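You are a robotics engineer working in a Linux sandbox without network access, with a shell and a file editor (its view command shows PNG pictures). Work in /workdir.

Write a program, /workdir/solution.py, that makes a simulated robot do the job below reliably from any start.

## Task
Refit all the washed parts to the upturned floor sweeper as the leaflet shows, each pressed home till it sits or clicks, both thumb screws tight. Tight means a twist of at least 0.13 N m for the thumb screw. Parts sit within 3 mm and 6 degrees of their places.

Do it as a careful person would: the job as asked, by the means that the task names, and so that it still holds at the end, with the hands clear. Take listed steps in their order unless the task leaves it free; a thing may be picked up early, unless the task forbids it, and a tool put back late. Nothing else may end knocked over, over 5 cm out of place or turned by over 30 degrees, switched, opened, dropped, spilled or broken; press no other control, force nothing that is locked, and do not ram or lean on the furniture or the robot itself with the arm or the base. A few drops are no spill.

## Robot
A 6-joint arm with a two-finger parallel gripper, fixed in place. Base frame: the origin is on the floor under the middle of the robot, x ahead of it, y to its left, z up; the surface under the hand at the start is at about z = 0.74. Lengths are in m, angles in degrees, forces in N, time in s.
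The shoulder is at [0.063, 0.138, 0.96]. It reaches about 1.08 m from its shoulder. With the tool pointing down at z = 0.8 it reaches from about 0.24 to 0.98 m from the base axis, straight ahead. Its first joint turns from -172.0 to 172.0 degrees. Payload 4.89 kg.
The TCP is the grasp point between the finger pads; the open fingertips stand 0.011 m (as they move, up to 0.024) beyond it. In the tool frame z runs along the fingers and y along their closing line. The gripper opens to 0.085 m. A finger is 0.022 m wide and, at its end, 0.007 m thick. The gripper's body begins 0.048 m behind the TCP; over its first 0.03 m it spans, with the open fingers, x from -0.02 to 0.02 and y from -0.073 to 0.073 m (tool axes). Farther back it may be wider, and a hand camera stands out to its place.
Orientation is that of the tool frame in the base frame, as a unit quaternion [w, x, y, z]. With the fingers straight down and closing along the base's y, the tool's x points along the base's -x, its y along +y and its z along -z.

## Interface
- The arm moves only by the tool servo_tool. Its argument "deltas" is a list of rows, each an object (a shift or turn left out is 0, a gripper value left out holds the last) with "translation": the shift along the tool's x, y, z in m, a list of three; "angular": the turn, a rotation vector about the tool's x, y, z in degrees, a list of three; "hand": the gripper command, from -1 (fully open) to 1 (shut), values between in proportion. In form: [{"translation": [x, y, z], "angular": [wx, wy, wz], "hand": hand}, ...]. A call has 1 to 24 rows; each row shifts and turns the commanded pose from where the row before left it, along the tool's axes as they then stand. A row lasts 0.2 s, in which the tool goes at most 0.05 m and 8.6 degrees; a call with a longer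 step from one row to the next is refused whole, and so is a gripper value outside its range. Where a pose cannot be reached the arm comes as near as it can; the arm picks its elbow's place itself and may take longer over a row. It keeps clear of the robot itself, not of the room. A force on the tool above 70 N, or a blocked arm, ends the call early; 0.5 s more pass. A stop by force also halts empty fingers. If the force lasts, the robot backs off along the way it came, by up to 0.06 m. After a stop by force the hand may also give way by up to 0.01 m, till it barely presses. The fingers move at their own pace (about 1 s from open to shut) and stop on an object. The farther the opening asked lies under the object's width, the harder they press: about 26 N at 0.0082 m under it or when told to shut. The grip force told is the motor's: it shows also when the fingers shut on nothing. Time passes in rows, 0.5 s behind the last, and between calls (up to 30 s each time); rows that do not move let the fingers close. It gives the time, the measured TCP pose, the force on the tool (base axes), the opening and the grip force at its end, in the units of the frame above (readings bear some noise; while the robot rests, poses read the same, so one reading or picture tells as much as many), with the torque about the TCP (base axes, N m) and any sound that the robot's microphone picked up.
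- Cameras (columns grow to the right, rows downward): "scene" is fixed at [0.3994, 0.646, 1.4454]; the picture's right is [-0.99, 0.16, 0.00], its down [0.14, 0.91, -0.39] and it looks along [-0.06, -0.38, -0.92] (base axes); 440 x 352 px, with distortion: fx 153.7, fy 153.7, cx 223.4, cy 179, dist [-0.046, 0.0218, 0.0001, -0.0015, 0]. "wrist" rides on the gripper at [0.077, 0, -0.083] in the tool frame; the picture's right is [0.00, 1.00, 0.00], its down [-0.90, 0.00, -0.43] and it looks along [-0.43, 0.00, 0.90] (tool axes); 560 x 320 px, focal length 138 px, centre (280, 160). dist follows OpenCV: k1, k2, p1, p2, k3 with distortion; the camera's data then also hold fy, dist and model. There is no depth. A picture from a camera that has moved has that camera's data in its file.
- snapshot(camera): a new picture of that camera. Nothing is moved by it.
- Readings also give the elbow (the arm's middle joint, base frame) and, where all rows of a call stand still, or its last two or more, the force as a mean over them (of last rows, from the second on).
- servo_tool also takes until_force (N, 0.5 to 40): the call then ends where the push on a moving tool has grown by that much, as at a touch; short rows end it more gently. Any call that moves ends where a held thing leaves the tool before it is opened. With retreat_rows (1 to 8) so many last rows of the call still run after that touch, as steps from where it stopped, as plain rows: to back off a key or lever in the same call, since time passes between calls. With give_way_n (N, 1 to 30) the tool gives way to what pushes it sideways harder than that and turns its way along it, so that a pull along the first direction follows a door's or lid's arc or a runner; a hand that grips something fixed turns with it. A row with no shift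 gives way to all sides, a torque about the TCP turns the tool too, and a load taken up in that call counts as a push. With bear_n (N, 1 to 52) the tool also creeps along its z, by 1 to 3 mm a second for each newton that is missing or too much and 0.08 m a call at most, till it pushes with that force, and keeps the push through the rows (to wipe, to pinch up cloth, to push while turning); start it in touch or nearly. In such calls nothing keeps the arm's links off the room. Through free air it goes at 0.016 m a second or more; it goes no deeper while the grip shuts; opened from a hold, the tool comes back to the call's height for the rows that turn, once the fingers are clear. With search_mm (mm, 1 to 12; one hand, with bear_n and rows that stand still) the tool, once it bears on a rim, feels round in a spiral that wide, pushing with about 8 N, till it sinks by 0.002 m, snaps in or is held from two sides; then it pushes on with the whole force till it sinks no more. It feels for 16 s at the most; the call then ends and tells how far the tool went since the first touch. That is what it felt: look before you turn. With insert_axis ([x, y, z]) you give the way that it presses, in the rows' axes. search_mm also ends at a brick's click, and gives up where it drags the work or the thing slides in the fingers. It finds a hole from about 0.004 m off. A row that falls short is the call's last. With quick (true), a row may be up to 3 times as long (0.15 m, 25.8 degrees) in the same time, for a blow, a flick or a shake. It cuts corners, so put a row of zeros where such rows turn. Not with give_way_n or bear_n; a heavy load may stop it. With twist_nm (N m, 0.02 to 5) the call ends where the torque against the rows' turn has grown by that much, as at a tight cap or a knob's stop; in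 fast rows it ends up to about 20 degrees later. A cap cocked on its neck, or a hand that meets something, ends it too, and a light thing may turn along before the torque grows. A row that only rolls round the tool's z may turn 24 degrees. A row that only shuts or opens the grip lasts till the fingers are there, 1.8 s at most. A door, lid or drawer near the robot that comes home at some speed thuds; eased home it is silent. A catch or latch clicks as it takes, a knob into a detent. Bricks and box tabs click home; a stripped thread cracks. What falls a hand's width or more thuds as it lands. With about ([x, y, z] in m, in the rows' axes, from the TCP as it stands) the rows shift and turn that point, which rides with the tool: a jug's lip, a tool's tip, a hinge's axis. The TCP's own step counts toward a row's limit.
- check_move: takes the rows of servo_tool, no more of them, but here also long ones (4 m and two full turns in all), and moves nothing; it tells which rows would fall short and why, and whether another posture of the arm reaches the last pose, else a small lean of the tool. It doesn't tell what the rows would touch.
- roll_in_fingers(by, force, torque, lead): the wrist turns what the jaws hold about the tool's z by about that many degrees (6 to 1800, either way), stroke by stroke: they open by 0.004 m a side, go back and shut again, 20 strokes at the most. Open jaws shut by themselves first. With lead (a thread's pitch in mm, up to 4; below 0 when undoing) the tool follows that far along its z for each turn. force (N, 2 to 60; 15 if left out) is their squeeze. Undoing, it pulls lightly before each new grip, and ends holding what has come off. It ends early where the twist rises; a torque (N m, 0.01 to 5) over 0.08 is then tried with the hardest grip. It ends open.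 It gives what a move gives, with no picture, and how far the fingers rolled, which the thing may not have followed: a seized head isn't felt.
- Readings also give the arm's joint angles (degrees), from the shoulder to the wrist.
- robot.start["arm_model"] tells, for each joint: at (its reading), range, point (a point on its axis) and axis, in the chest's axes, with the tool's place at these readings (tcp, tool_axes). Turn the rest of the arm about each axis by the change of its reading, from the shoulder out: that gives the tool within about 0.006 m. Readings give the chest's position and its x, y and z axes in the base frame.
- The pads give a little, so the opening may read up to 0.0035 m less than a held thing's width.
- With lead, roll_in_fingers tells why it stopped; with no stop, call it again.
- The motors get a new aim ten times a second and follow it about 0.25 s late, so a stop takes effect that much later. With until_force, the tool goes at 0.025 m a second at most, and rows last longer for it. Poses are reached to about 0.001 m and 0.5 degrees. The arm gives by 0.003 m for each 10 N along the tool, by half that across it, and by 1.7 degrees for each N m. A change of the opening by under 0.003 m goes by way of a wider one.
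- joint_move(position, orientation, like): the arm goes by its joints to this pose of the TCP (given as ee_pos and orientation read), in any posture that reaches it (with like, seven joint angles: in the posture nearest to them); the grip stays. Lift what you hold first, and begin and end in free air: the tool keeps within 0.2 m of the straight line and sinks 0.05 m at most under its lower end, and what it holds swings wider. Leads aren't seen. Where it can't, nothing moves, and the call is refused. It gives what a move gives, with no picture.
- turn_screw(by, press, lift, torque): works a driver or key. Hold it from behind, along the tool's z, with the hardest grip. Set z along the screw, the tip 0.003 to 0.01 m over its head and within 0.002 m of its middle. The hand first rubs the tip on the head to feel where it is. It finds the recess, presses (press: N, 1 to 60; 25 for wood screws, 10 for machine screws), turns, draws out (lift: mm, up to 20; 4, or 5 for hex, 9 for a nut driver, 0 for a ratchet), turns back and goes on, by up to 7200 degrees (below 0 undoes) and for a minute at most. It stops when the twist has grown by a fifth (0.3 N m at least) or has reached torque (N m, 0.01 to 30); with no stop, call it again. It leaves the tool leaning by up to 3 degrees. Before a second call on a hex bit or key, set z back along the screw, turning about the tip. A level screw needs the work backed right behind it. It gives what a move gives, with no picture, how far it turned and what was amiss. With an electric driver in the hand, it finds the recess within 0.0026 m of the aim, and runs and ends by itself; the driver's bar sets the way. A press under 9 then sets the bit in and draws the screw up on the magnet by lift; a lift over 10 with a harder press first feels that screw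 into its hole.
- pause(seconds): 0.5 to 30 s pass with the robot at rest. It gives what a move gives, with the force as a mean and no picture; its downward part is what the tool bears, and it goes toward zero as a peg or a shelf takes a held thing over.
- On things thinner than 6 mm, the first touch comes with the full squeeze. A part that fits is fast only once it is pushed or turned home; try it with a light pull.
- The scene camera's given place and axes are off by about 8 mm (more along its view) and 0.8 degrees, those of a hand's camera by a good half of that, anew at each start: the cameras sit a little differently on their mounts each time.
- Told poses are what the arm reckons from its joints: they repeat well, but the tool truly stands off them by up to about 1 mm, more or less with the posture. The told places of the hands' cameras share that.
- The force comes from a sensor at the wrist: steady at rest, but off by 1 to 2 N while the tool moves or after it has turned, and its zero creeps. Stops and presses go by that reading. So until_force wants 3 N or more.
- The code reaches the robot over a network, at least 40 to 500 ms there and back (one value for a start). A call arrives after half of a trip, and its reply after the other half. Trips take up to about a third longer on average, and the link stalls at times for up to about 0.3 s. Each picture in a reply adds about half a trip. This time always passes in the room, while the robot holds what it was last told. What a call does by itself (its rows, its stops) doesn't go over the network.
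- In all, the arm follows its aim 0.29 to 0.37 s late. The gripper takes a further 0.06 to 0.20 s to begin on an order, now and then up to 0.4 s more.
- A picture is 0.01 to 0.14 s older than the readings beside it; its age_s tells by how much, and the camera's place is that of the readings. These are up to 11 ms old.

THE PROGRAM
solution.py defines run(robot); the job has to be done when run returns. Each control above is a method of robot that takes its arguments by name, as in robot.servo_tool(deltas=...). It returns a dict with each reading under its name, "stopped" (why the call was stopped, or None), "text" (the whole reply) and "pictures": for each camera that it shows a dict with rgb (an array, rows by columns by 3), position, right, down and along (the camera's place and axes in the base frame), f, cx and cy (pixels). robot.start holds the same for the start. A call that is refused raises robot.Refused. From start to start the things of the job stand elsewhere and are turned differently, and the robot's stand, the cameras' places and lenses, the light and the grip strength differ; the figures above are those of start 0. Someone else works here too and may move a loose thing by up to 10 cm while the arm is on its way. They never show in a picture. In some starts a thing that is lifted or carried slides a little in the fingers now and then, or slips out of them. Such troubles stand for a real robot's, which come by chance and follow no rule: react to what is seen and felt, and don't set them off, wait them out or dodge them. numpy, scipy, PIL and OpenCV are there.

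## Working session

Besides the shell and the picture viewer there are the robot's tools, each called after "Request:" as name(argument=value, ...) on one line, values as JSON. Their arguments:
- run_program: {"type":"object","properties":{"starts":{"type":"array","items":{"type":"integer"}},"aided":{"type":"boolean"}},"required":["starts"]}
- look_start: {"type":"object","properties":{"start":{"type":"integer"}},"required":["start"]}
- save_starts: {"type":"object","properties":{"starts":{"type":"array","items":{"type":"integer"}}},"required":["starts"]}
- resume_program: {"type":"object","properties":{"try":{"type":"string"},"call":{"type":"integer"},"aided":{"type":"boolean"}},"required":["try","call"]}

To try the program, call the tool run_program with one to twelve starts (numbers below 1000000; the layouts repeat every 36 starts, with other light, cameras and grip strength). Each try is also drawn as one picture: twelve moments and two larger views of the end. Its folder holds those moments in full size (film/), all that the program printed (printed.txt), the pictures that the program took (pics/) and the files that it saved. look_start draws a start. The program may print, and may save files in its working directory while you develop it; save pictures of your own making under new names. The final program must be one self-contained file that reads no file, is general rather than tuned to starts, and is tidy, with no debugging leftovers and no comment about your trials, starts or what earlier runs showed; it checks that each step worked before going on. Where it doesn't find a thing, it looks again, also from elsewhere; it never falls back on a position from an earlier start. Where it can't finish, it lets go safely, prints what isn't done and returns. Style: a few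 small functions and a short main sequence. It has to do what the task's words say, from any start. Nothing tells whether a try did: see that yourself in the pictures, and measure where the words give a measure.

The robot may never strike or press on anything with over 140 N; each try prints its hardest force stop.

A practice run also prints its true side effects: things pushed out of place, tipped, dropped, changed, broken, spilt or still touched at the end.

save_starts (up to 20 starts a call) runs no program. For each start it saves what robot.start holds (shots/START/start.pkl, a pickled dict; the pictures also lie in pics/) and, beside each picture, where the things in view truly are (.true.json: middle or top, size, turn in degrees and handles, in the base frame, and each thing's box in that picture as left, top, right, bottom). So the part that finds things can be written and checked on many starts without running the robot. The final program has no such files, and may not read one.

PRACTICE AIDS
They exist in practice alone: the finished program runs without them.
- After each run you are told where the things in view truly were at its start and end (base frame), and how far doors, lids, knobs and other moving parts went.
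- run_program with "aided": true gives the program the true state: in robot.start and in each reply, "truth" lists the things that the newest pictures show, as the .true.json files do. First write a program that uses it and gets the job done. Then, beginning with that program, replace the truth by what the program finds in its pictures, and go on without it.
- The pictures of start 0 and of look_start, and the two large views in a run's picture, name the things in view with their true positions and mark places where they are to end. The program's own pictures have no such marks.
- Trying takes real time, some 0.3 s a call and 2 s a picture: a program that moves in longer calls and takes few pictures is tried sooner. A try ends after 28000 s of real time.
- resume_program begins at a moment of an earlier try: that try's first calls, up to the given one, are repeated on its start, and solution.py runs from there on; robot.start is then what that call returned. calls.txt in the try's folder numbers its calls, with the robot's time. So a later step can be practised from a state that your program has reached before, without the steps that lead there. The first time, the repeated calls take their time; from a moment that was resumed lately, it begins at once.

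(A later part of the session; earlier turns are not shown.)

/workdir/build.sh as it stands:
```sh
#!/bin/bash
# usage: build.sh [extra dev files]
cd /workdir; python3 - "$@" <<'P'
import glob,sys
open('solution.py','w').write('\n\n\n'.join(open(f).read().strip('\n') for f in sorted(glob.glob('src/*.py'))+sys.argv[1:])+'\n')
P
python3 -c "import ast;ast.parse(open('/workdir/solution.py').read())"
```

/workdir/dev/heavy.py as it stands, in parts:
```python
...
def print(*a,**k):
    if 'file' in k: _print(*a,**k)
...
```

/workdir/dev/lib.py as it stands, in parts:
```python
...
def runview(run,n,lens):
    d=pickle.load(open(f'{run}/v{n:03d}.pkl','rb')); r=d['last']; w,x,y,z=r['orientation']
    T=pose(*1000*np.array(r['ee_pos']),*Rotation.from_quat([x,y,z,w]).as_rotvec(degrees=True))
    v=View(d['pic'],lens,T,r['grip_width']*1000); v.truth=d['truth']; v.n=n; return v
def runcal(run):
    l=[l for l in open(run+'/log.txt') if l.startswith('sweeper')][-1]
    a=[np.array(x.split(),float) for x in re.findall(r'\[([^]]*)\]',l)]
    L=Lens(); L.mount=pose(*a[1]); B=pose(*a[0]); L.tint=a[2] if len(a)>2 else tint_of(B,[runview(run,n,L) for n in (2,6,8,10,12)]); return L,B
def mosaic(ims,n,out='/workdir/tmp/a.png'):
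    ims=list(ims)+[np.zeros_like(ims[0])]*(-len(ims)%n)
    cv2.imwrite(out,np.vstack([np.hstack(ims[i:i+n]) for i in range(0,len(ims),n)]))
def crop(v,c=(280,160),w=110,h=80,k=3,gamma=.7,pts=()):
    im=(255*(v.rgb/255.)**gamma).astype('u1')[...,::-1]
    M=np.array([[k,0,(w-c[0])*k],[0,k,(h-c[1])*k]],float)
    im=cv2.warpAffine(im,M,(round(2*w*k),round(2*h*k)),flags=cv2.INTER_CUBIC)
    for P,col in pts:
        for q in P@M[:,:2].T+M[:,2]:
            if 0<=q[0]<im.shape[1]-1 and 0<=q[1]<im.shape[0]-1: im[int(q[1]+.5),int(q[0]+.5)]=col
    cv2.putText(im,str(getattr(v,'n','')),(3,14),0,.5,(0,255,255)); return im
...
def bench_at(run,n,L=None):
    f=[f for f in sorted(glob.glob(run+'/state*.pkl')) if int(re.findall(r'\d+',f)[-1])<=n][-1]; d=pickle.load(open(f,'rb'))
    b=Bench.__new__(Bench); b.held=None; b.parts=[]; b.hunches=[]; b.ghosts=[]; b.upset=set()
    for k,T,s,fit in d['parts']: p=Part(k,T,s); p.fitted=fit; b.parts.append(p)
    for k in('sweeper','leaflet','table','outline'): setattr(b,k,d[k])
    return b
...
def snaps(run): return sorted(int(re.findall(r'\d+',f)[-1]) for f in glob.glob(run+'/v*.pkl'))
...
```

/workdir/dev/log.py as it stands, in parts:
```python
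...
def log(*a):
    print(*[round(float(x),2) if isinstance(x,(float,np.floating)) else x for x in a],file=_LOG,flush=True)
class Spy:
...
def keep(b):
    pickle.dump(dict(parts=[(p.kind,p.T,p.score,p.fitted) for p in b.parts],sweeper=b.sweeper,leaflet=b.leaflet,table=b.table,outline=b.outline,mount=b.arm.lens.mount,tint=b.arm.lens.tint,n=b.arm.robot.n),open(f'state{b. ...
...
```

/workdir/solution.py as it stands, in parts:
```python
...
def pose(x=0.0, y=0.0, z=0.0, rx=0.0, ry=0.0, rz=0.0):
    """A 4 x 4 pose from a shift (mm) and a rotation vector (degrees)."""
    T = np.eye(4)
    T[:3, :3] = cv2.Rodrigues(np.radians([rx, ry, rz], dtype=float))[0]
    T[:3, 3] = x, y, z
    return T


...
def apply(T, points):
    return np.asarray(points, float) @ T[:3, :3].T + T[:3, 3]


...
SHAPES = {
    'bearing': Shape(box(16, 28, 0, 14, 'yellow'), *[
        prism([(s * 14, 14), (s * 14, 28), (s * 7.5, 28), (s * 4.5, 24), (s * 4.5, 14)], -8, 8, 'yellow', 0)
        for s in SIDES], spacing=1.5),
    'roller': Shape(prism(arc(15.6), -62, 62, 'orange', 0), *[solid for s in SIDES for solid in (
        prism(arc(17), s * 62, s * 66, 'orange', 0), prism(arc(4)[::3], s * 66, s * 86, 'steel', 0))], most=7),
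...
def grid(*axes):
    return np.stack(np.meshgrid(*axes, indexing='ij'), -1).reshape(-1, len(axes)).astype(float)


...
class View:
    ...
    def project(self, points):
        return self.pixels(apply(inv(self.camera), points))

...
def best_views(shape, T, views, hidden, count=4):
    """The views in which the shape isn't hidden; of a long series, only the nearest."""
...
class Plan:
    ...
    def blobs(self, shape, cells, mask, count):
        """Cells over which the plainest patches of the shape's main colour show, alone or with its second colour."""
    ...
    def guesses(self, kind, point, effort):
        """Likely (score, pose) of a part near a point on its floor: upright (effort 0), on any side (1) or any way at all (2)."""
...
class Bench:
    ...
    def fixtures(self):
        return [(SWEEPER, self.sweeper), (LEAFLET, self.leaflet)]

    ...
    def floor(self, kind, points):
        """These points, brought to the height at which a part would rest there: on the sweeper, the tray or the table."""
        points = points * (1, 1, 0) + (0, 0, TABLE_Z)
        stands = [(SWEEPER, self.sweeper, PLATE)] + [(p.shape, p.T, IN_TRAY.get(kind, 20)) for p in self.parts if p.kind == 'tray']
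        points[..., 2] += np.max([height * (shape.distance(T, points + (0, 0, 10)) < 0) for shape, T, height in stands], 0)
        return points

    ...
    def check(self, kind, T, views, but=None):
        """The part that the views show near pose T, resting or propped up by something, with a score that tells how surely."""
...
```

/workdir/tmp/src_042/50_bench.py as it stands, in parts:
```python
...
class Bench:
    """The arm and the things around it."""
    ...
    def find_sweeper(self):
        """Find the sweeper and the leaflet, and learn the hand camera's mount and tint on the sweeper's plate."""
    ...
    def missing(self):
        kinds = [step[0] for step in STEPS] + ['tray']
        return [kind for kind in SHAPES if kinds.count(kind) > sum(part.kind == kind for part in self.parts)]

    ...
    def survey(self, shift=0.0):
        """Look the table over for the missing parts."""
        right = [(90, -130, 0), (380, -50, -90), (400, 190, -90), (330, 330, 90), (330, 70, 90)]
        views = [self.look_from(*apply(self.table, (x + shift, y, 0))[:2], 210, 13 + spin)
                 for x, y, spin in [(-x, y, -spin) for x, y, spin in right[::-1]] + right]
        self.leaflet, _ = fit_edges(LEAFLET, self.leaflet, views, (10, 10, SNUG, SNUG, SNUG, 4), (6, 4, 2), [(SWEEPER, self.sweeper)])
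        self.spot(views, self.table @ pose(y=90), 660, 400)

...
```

View /workdir/tmp/a.png

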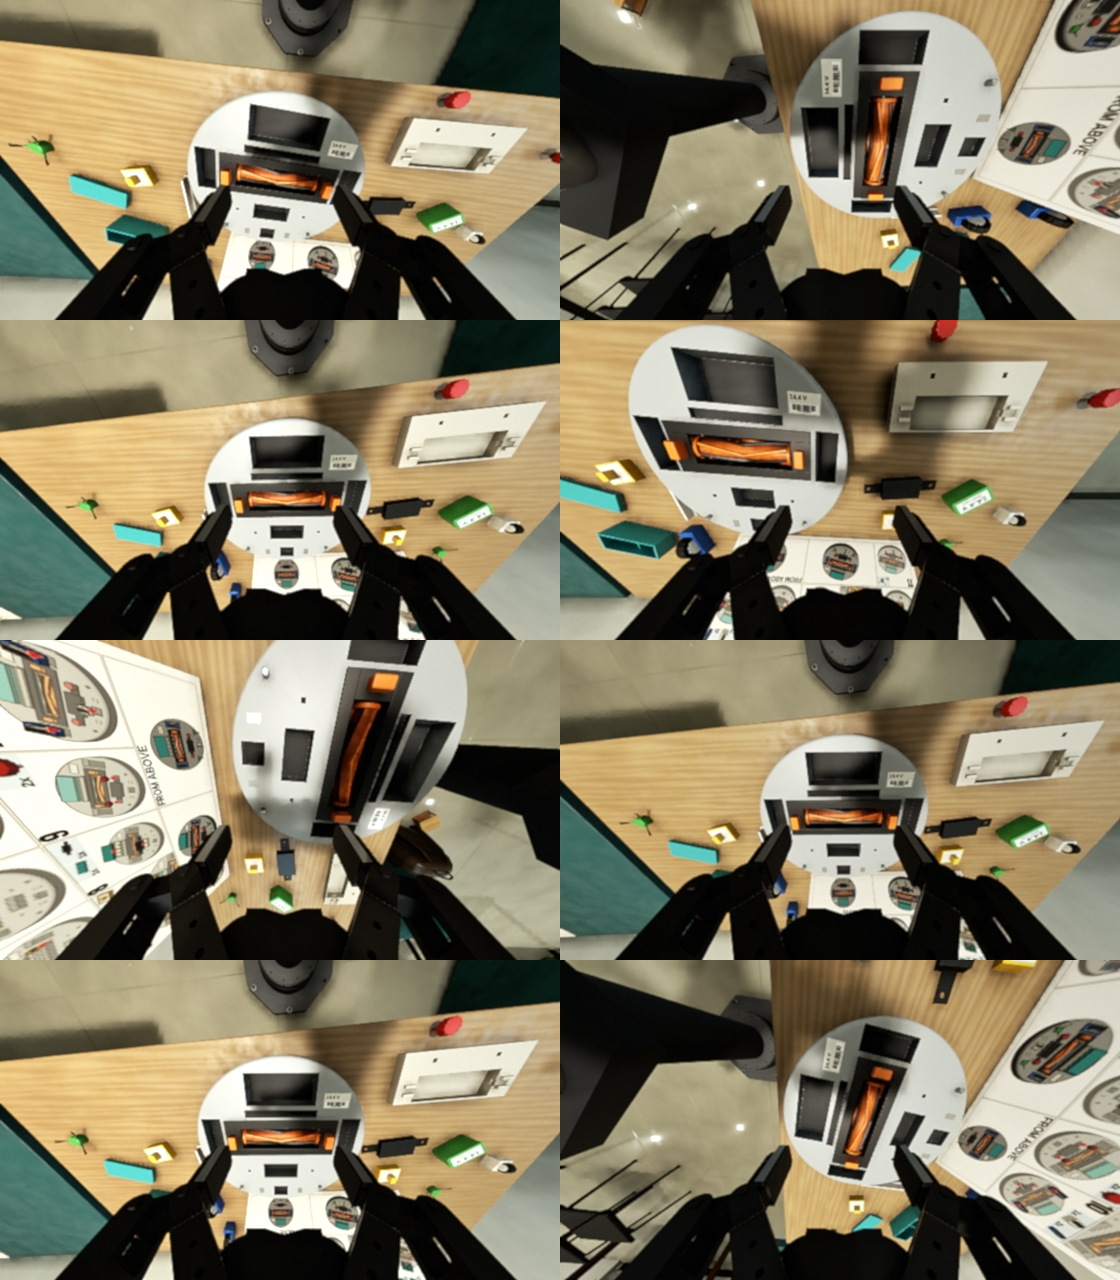

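```bash
cd /workdir
ls dev; cat dev/t_survey.py; cat two; cat dev/lib.py | head -60
```

```text
base0.py
bodycal.py
collect.py
d_match.py
heavy.py
lib.py
log.py
mfit.py
pull.py
pull2.py
resume.py
screwcheck.py
sfm.py
stat.py
sub.py
survey.py
t1.py
t_att.py
t_cand.py
t_close.py
t_col.py
t_cup.py
t_cup2.py
t_feat.py
t_guess.py
t_hand.py
t_hand2.py
t_lost.py
t_match.py
t_odd.py
t_odd2.py
t_out.py
t_plan.py
t_rank.py
t_rank2.py
t_right.py
t_six.py
t_six2.py
t_slide.py
t_survey.py
t_track.py
t_x.py
upset.py
v_odd.py
vw.py
x1.py
from dev.lib import *
def data():
    if sys.argv[2]=='old':
        for d in surveys():
            b=Bench.__new__(Bench); b.sweeper=d['body']; b.leaflet=d['leaf']; b.table=pose(*b.sweeper[:3,3],rz=bearing_of(b.sweeper[:3,3])-90); yield d['name'],b,d['views']
    for run in sorted(glob.glob('runs/'+sys.argv[2])):
        L,B=runcal(run); yield run[5:],bench_at(run,99999 if 0 else min(int(re.findall(r'\d+',f)[-1]) for f in glob.glob(run+'/state*'))),[runview(run,n,L) for n in snaps(run)[6:16]]
for n,(name,b,V) in enumerate(data()):
    if n%2!=int(sys.argv[1]): continue
    t=time.time(); b.parts=[]; b.hunches=[]; b.outline=None
    b.spot(V,b.table@pose(y=90),660,400); ts=all_truth(V)
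    print(name,round(time.time()-t),b.missing(),*[odd(p,ts,7) for p in b.parts],'LOW',*[f'{p.kind} {p.score:.2f}' for p in sorted(b.parts,key=lambda p:p.score)[:3]],'FALSE',*[f'{p.kind} {p.score:.2f}' for p in sorted(b.hunches,key=lambda p:-p.score) if not any(p.kind==q.kind and norm(p.centre-q.centre)<30 for q in b.parts)][:3],flush=True)
    plan=b.plan(V); xs,ys=np.arange(-660,660,4),np.arange(-400,400,4); cells=apply(b.table@pose(y=90),grid(xs,ys,[0])).reshape(len(xs),len(ys),3)
    for k in b.missing():
        bl=np.array(plan.blobs(SHAPES[k],b.floor(k,cells),np.reshape([cv2.pointPolygonTest(b.outline, (x, y), False) > 0 for x, y, _ in cells.reshape(-1, 3)], cells.shape[:2]),14))
        cs=[np.array(t['centre'])*1000 for t in ts if NAMES.get(t['name'])==k] or [p.centre for f in sorted(glob.glob(f'runs/{name}/state*'))[:14] for p in bench_at('runs/'+name,int(f[-7:-4])).parts if p.kind==k and not p.fitted][-1:]
        for c in cs:
            if any(p.kind==k and norm(p.centre-c)<20 for p in b.parts): continue
            if not len(bl): print('   ',k,c,'no blob'); continue
            i=norm((bl-c)[:,:2]).argmin(); G=plan.guesses(k,bl[i],0)
            print('   ',k,apply(inv(b.table),c).round(),'rank',i,(bl[i]-c).round(),[((T[:2,3]-c[:2]).round().tolist(),round(float(b.check(k,T,V).score),2),round(_)) for _,T in G],sorted([round(s) for p in bl for s,_ in plan.guesses(k,p,0)])[::-1][:6])
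#!/bin/bash
s=$1; shift; ./py $s 0 "$@" > tmp/s0.txt 2>&1 &  ./py $s 1 "$@" > tmp/s1.txt 2>&1; wait; cat tmp/s0.txt tmp/s1.txt | tr -s ' '
import glob,pickle,sys,json,time,os
src='\n\n'.join(open(f).read() for f in sorted(glob.glob(os.environ.get('SRC','/workdir/src')+'/*.py')))
open('/workdir/tmp/_all.py','w').write(src)
exec(compile(src,'/workdir/tmp/_all.py','exec'))
np.set_printoptions(precision=2,suppress=True,linewidth=170)
NAMES={'roller bearing':'bearing','brush roller':'roller','battery pack':'battery','battery cover':'cover','pleated filter':'filter','wheel unit':'wheel','corner brush':'brush','thumb screw':'screw','roller guard':'guard','wiper strip':'wiper','front caster':'caster','dust cup':'cup','dust cup lid':'lid'}
def vec(T): return np.r_[T[:3,3],turn_of(T)]
def mkview(d,mount):
    t=d['told']
    v=View(dict(rgb=d['rgb'],right=t[:3,0],down=t[:3,1],along=t[:3,2],position=t[:3,3]/1000,f=d['f'],cx=280,cy=160),mount,d['tool'],d.get('opening',85.))
    v.tag=d.get('tag'); v.truth=d.get('truth'); return v
def true_pose(t):
    k=NAMES.get(t['name'])
    if k is None or t['tilt']>4: return k,None
    c=np.array(t['centre'])*1000
    T=pose(c[0],c[1],c[2] if k=='roller' else t['foot_top_z'][0]*1000,rz=t['yaw'])
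    if k=='brush': T=T@pose(y=6)
    return k,T
def surveys():
    for f in sorted(glob.glob('/workdir/runs/009_*/survey.pkl')):
        d=pickle.load(open(f,'rb')); d['name']=f.split('/')[-2]; L=Lens(); L.mount=d['mount']; d['lens']=L; d['views']=[mkview(v,L) for v in d['views']]; L.tint=tint_of(d['body'],d['views'][:6])
        yield d
def log(*a):
    if os.environ.get('V'): print(*[round(float(x),2) if isinstance(x,(float,np.floating)) else x for x in a])
import re
def runview(run,n,lens):
    d=pickle.load(open(f'{run}/v{n:03d}.pkl','rb')); r=d['last']; w,x,y,z=r['orientation']
    T=pose(*1000*np.array(r['ee_pos']),*Rotation.from_quat([x,y,z,w]).as_rotvec(degrees=True))
    v=View(d['pic'],lens,T,r['grip_width']*1000); v.truth=d['truth']; v.n=n; return v
def runcal(run):
    l=[l for l in open(run+'/log.txt') if l.startswith('sweeper')][-1]
    a=[np.array(x.split(),float) for x in re.findall(r'\[([^]]*)\]',l)]
    L=Lens(); L.mount=pose(*a[1]); B=pose(*a[0]); L.tint=a[2] if len(a)>2 else tint_of(B,[runview(run,n,L) for n in (2,6,8,10,12)]); return L,B
def mosaic(ims,n,out='/workdir/tmp/a.png'):
    ims=list(ims)+[np.zeros_like(ims[0])]*(-len(ims)%n)
    cv2.imwrite(out,np.vstack([np.hstack(ims[i:i+n]) for i in range(0,len(ims),n)]))
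def crop(v,c=(280,160),w=110,h=80,k=3,gamma=.7,pts=()):
    im=(255*(v.rgb/255.)**gamma).astype('u1')[...,::-1]
    M=np.array([[k,0,(w-c[0])*k],[0,k,(h-c[1])*k]],float)
    im=cv2.warpAffine(im,M,(round(2*w*k),round(2*h*k)),flags=cv2.INTER_CUBIC)
    for P,col in pts:
        for q in P@M[:,:2].T+M[:,2]:
            if 0<=q[0]<im.shape[1]-1 and 0<=q[1]<im.shape[0]-1: im[int(q[1]+.5),int(q[0]+.5)]=col
    cv2.putText(im,str(getattr(v,'n','')),(3,14),0,.5,(0,255,255)); return im
def notes(tag,pat='runs/01[4-9]_*',kinds=None):
    for run in sorted(glob.glob('/workdir/'+pat)):
        if not os.path.exists(run+'/log.txt'): continue
        L,B=runcal(run)
        for f in sorted(glob.glob(f'{run}/{tag}*.pkl')):
            d=pickle.load(open(f,'rb')); n=int(re.findall(r'\d+',f)[-1])
            if kinds and d['kind'] not in kinds: continue
            d.update(run=run,n=n,lens=L,view=runview(run,n,L),B=B); yield d
def edges(v,shape,T,others=()): return visible_edges(shape,T,v,others)[1]
def bench_at(run,n,L=None):
    f=[f for f in sorted(glob.glob(run+'/state*.pkl')) if int(re.findall(r'\d+',f)[-1])<=n][-1]; d=pickle.load(open(f,'rb'))
    b=Bench.__new__(Bench); b.held=None; b.parts=[]; b.hunches=[]; b.ghosts=[]; b.upset=set()
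    for k,T,s,fit in d['parts']: p=Part(k,T,s); p.fitted=fit; b.parts.append(p)
    for k in('sweeper','leaflet','table','outline'): setattr(b,k,d[k])
    return b
def true_of(v,kind,T):
```

```bash
cd /workdir; cat > dev/surveyonly.py <<'P'
QUICK=False; DROP=0.0
def run(robot):
    robot=Spy(robot); bench=Bench(robot)
    bench.find_sweeper(); bench.survey(); log('missing',bench.missing()); keep(bench)
P
bash build.sh dev/log.py dev/surveyonly.py; grep -h "found.*wiper\|^missing \['" runs/03[0-8]*/log.txt | awk '{print $1,$2,$3,$4}' | sort -k4 -n | head -20 | tr '\n' ';'; grep -h "found.*wiper" runs/*_start{15,51,87}/log.txt
```

```text
found 0 wiper 1.27;found 0 wiper 1.37;found 0 wiper 1.38;found 0 wiper 1.39;found 0 wiper 1.48;found 0 wiper 1.48;found 0 wiper 1.59;found 0 wiper 1.67;found 0 wiper 1.7;found 0 wiper 1.7;found 0 wiper 1.84;found 0 wiper 1.94;found 0 wiper 1.23 [665.14 272.81 740.     0.     0.    43.67] TRUE [ 2.2 -1.8 13. ] yaw 0.3 tilt 0 foot -62
found 0 wiper 1.26 [664.77 272.45 740.     0.     0.    43.79] TRUE [ 2.7 -1.8 13. ] yaw 0.2 tilt 0 foot -62
found 0 wiper 1.36 [668.45 271.59 740.     0.    -0.    43.77] TRUE [ 0.6  1.3 13. ] yaw 0.2 tilt 0 foot -62grep: runs/*_start15/log.txt: No such file or directory
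```

Request:
run_program(starts=[123], aided=true)

```text
start 123: the program ran to its end; ended at 81 s after 36 calls; force stops 0; side effects: none; picture: runs/043_start123/film.png
truly, at the start (base frame, m): floor sweeper body middle [0.472, 0.347, 0.776], turned 130.0 degrees; roller bearing middle [0.403, 0.759, 0.754], turned 154.0 degrees; roller bearing middle [0.352, 0.687, 0.754], turned 101.0 degrees; brush roller middle [0.199, 0.525, 0.762], turned -45.0 degrees; battery pack middle [0.255, 0.684, 0.758], turned -5.0 degrees; battery cover middle [0.337, 0.583, 0.747], turned 139.0 degrees; pleated filter middle [0.7, 0.17, 0.757], turned -35.0 degrees; pleated filter middle [0.396, 0.637, 0.757], turned -43.0 degrees; wheel unit middle [0.77, 0.351, 0.769], turned -41.0 degrees; corner brush middle [0.342, 0.8, 0.751], turned -94.0 degrees; thumb screw middle [0.171, 0.421, 0.756], turned 147.0 degrees; corner brush middle [0.792, 0.008, 0.751], turned 34.0 degrees; thumb screw middle [0.041, 0.656, 0.756], turned 157.0 degrees; roller guard middle [0.602, 0.047, 0.753], turned 122.0 degrees; wiper strip middle [0.668, 0.272, 0.753], turned 44.0 degrees; front caster middle [0.208, 0.8, 0.761], turned 131.0 degrees
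truly, at the end (base frame, m): floor sweeper body middle [0.472, 0.347, 0.776], turned 130.0 degrees; roller bearing middle [0.403, 0.759, 0.754], turned 154.0 degrees; roller bearing middle [0.352, 0.687, 0.754], turned 101.0 degrees; brush roller middle [0.199, 0.525, 0.762], turned -45.0 degrees; battery pack middle [0.255, 0.684, 0.758], turned -5.0 degrees; battery cover middle [0.337, 0.583, 0.747], turned 139.0 degrees; pleated filter middle [0.7, 0.17, 0.757], turned -35.0 degrees; pleated filter middle [0.396, 0.637, 0.757], turned -43.0 degrees; wheel unit middle [0.77, 0.351, 0.769], turned -41.0 degrees; corner brush middle [0.342, 0.8, 0.751], turned -94.0 degrees; thumb screw middle [0.171, 0.421, 0.756], turned 147.0 degrees; wheel unit middle [0.881, 0.469, 0.769], turned -55.0 degrees; corner brush middle [0.792, 0.008, 0.751], turned 34.0 degrees; thumb screw middle [0.041, 0.656, 0.756], turned 157.0 degrees; roller guard middle [0.602, 0.047, 0.753], turned 122.0 degrees; wiper strip middle [0.668, 0.272, 0.753], turned 44.0 degrees
```

```bash
cd /workdir && cp tmp/solution_042.py solution.py; grep "found\|missing" runs/043*/log.txt | cut -c1-130; cat > tmp/t.py <<'P'
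from dev.lib import *
run='runs/043_start123'; L,B=runcal(run); b=bench_at(run,999); V=[runview(run,n,L) for n in snaps(run)[6:16]]
b.parts=[p for p in b.parts if p.kind!='wiper']
plan=b.plan(V); xs,ys=np.arange(-660,660,4),np.arange(-400,400,4); cells=apply(b.table@pose(y=90),grid(xs,ys,[0])).reshape(len(xs),len(ys),3)
mask=np.reshape([cv2.pointPolygonTest(b.outline, (x, y), True) > 10 for x, y, _ in cells.reshape(-1, 3)], cells.shape[:2])
for p in plan.blobs(SHAPES['wiper'],b.floor('wiper',cells),mask,14):
    print(p.round(),[(round(s),vec(T).round().tolist(),round(float(b.check('wiper',T,V).score),2)) for s,T in plan.guesses('wiper',p,0)])
T=pose(668,272,740,rz=44); print(b.check('wiper',T,V).score,[v.n for v in best_views(SHAPES['wiper'],T,V,b.fixtures())],[v.n for v in best_views(SHAPES['wiper'],T,V,plan.hidden,3)])
mosaic([crop(v,v.project(T[None,:3,3])[0],60,45,3) for v in V[:]],4)
P
./py tmp/t.py
```

```text
found 0 lid 2.19 [814.63 132.6  740.     0.    -0.   112.52] 
found 0 battery 1.52 [254.91 683.18 740.     0.     0.    -4.95] TRUE [ 0.   0.8 18. ] yaw -0.0 tilt 0 foot -62
found 0 screw 1.51 [170.98 419.69 740.     0.    -0.     3.99] TRUE [ 0.1  1.3 16. ] yaw -37.0 tilt 0 foot -62
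found 0 filter 1.48 [700.44 169.53 740.     0.    -0.   144.58] TRUE [ 0.6 -0.1 17. ] yaw 0.4 tilt 0 foot -62
found 0 screw 1.48 [ 40.81 654.76 740.    -0.    -0.     8.55] TRUE [ 0.4  1.2 16. ] yaw -31.5 tilt 0 foot -62
found 0 bearing 1.46 [352.38 686.51 740.    -0.    -0.   101.11] TRUE [ 0.6  0.3 14. ] yaw -0.1 tilt 0 foot -62
found 0 cover 1.44 [337.31 583.38 740.     0.    -0.   139.53] TRUE [-0.   0.5  7. ] yaw -0.5 tilt 0 foot -62
found 0 filter 1.33 [395.74 637.11 740.    -0.     0.   137.87] TRUE [-0.3 -0.1 17. ] yaw -0.9 tilt 0 foot -62
found 0 bearing 1.32 [402.85 759.63 740.     0.    -0.   153.66] TRUE [-0.4  0.5 14. ] yaw 0.3 tilt 0 foot -62
found 0 guard 1.26 [602.67  46.73 740.    -0.    -0.   121.89] TRUE [ 0.6  0.4 13. ] yaw 0.1 tilt 0 foot -62
found 0 cup 1.25 [855.29 255.19 740.     0.    -0.   116.08] 
found 0 brush 1.23 [348.97 798.74 740.01   0.     0.    24.66] TRUE [-5.8  4.  11. ] yaw 61.3 tilt 0 foot -62
found 0 tray 1.15 [185.89 510.56 740.     0.    -0.   -44.98] 
found 0 wiper 1.11 [419.4  297.92 802.    -0.    -0.   130.25] TRUE [-180.4 -173.   -49. ] yaw -86.3 tilt 0 foot -62
found 0 roller 1.09 [198.56 522.81 756.86   0.    -0.   134.67] TRUE [ 1.2 -1.8  5.1] yaw 0.3 tilt 0 foot -57
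found 0 wheel 1.03 [770.21 350.77 740.     0.    -0.   143.03] TRUE [ 0.3 -0.1 29. ] yaw -4.0 tilt 0 foot -62
found 0 brush 1.01 [788.23  14.11 740.01  -0.    -0.    36.15] TRUE [-0.6 -7.2 11. ] yaw -2.2 tilt 0 foot -62
found 0 caster 1.22 [208.14 800.63 740.    -0.     0.   130.03] 
found 0 wheel 1.0 [879.33 471.12 740.     0.    -0.   124.54] TRUE [-2.7 -0.2 29. ] yaw 0.5 tilt 0 foot -62
missing []
[196. 918. 740.] [(75, [179.0, 949.0, 740.0, 0.0, 0.0, 42.0], 0.16)]
[-37. 699. 740.] [(126, [-24.0, 747.0, 740.0, 0.0, 0.0, 45.0], 0.14)]
[ 66. 721. 740.] [(26, [25.0, 768.0, 740.0, 0.0, 0.0, 138.0], 0.17)]
[302. 529. 740.] [(56, [254.0, 497.0, 740.0, 0.0, 0.0, 129.0], 0.16)]
[344. 567. 740.] [(71, [357.0, 579.0, 740.0, 0.0, 0.0, 129.0], 0.0)]
[425. 307. 802.] [(179, [417.0, 300.0, 802.0, 0.0, 0.0, 132.0], 1.1)]
[676. 279. 740.] [(335, [668.0, 274.0, 740.0, 0.0, 0.0, 45.0], 0.96)]
[843. 272. 740.] [(44, [833.0, 243.0, 740.0, 0.0, 0.0, 111.0], 0.24)]
[743.  65. 740.] []
0.9664580260627624 [31, 36, 34] [31, 36, 34]
```

View /workdir/tmp/a.png

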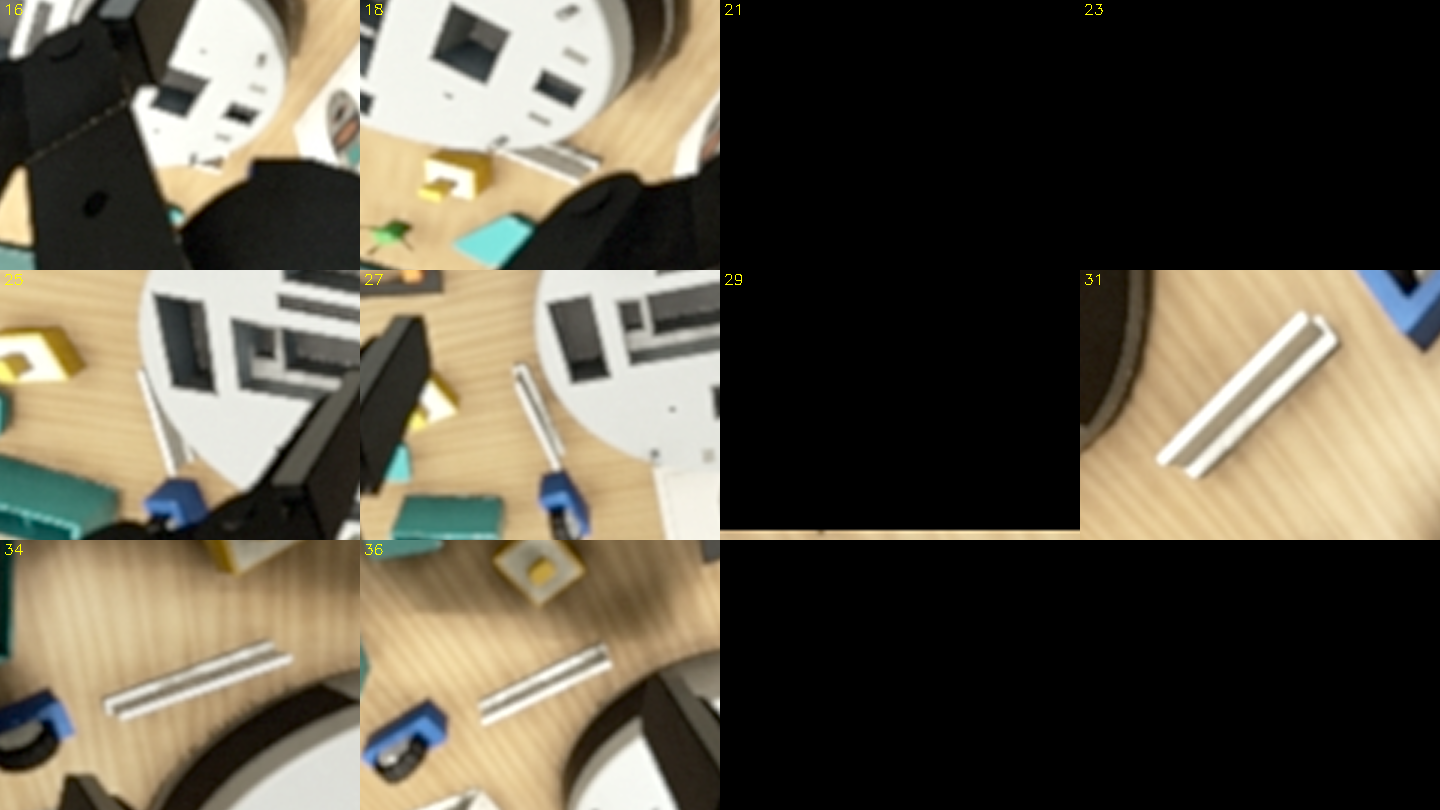

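```bash
cd /workdir && cat > tmp/t.py <<'P'
from dev.lib import *
runs=[r for r in sorted(glob.glob('runs/0[234]*')) if glob.glob(r+'/state03*') and os.path.exists(r+'/v002.pkl')][-70:]
out=[]
for n,run in enumerate(runs):
    if n%2!=int(sys.argv[1]): continue
    L,B=runcal(run); b=bench_at(run,40); V=[runview(run,n,L) for n in snaps(run)[6:16]]
    real=[p for p in b.parts if p.kind=='wiper']; b.parts=[p for p in b.parts if p.kind!='wiper']
    s=[b.check('wiper',b.sweeper@pose(0,y),V).score for y in (73,51)]
    out.append(f"{run[14:]}:{s[0]:.2f},{s[1]:.2f}/{b.check('wiper',real[0].T,V).score if real else 0:.2f}")
print(*out)
P
./two tmp/t.py; cat dev/t_lost.py | head -30
```

```text
26:0.00,0.00/1.58 32:0.00,0.00/1.27 34:0.00,0.00/1.76 46:0.00,0.00/1.65 51:0.35,0.00/1.02 54:0.81,0.64/1.88 33:0.00,0.00/1.80 51:0.47,0.00/0.99 61:0.00,0.00/1.51 63:0.00,0.00/1.49 65:0.00,0.00/1.59 67:0.00,0.00/1.58 65:0.00,0.00/1.55 72:0.57,0.00/1.48 74:0.00,0.00/1.47 76:0.00,0.00/1.55 78:0.00,0.00/1.44 80:0.00,0.00/1.66 82:0.00,0.00/1.64 85:0.15,0.18/1.60 87:0.35,0.00/1.87 89:0.00,0.00/1.46 100:0.00,0.00/1.46 92:0.00,0.00/1.64 94:0.00,0.00/1.67 96:0.00,0.00/1.70 98:0.00,0.00/1.59 102:0.00,0.00/1.37 104:0.00,0.00/1.67 106:0.00,0.00/1.83 108:0.00,0.00/1.59 110:0.00,0.00/1.26 112:0.00,0.00/1.38 123:1.10,0.00/1.10
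27:0.00,0.00/1.47 33:0.00,0.00/1.83 42:0.00,0.00/1.47 48:0.00,0.00/1.45 52:0.00,0.00/1.45 9:0.00,0.00/1.65 46:0.00,0.00/1.68 60:0.00,0.00/1.98 62:0.00,0.00/1.40 64:0.00,0.00/1.56 66:0.00,0.00/1.09 68:0.00,0.00/1.47 66:0.00,0.00/1.06 73:0.00,0.00/1.51 75:0.00,0.00/1.34 77:0.00,0.00/1.54 79:0.00,0.00/1.63 81:0.00,0.00/1.74 84:0.00,0.00/1.57 86:0.00,0.00/1.41 88:0.00,0.00/1.45 91:0.00,0.00/1.55 101:0.78,0.25/1.75 93:0.00,0.00/1.74 95:0.00,0.00/1.71 97:0.00,0.00/1.54 99:0.00,0.00/1.24 103:0.00,0.00/1.70 105:0.00,0.00/1.93 107:0.00,0.00/1.49 109:0.00,0.00/1.70 111:0.00,0.00/1.48 113:0.00,0.00/1.39
from dev.lib import *
# the three search views after each drop
cs=[]
for run in sorted(glob.glob('runs/'+sys.argv[2])):
    S=snaps(run); kind=None
    for f in sorted(glob.glob(run+'/lost*')):
        d=pickle.load(open(f,'rb')); cs.append((run,int(re.findall(r'\d+',f)[-1]),d['kind']))
    for l in open(run+'/log.txt'):
        if l.startswith('====='): kind=l.split()[1]
        if 'left the tool' in l and kind: cs.append((run,int(re.findall(r'#(\d+)',l)[0]),kind))
cs=[(i,*c) for i,c in enumerate(cs) if len(sys.argv)<4 or c[2] in sys.argv[3:] or str(i) in sys.argv[3:]][int(sys.argv[1])::2]; t0=time.time(); bad=0
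for i,run,n,k in cs:
    L,_=runcal(run); V=[runview(run,m,L) for m in [m for m in snaps(run) if m>n][:3]]; b=bench_at(run,n); b.upset={k}; ts=all_truth(V)
    if not any(NAMES.get(t['name'])==k for t in ts) and k not in('cup','lid','caster'): continue
    ps=[p for p in b.parts if p.kind==k and not p.fitted]
    if not ps: continue
    me=max(ps,key=lambda p:norm((err(p,ts) or [0])[0]*np.ones(3))); c=V[1].tool[:3,3]
    me.T=me.shape.settled(pose(*c,rz=yaw_of(me.T)),b.floor(k,c)[2]); old=[p for p in b.parts if p is not me]
    it=iter(V); b.look_from=lambda *a:next(it); b.search(me.centre)
    new=[p for p in b.parts if p not in old]; mine=[p for p in new if p.kind==k]; gone=[p.kind for p in old if p not in b.parts]
    e=err(mine[0],ts) if mine else None
    if not mine or e and norm(e[0])>12 or len(sys.argv)>3:
        bad+=1; print(i,run[5:],n,k,[f'{p.score:.2f}' for p in mine],e and round(norm(e[0])),[(round(norm(np.array(t['centre'][:2])*1000-c[:2])),t['centre'][2],t['tilt']) for t in ts if NAMES.get(t['name'])==k],[(round(h.score,2),err(h,ts) and round(norm(err(h,ts)[0]))) for h in sorted(b.hunches,key=lambda h:-h.score) if h.kind==k][:2])
    for p in new:
        if p.kind!=k and (e:=err(p,ts)) and norm(e[0])>12: print(i,'false',p.kind,round(p.score,2))
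print(bad,'of',len(cs),round((time.time()-t0)/len(cs),1),'s')
```

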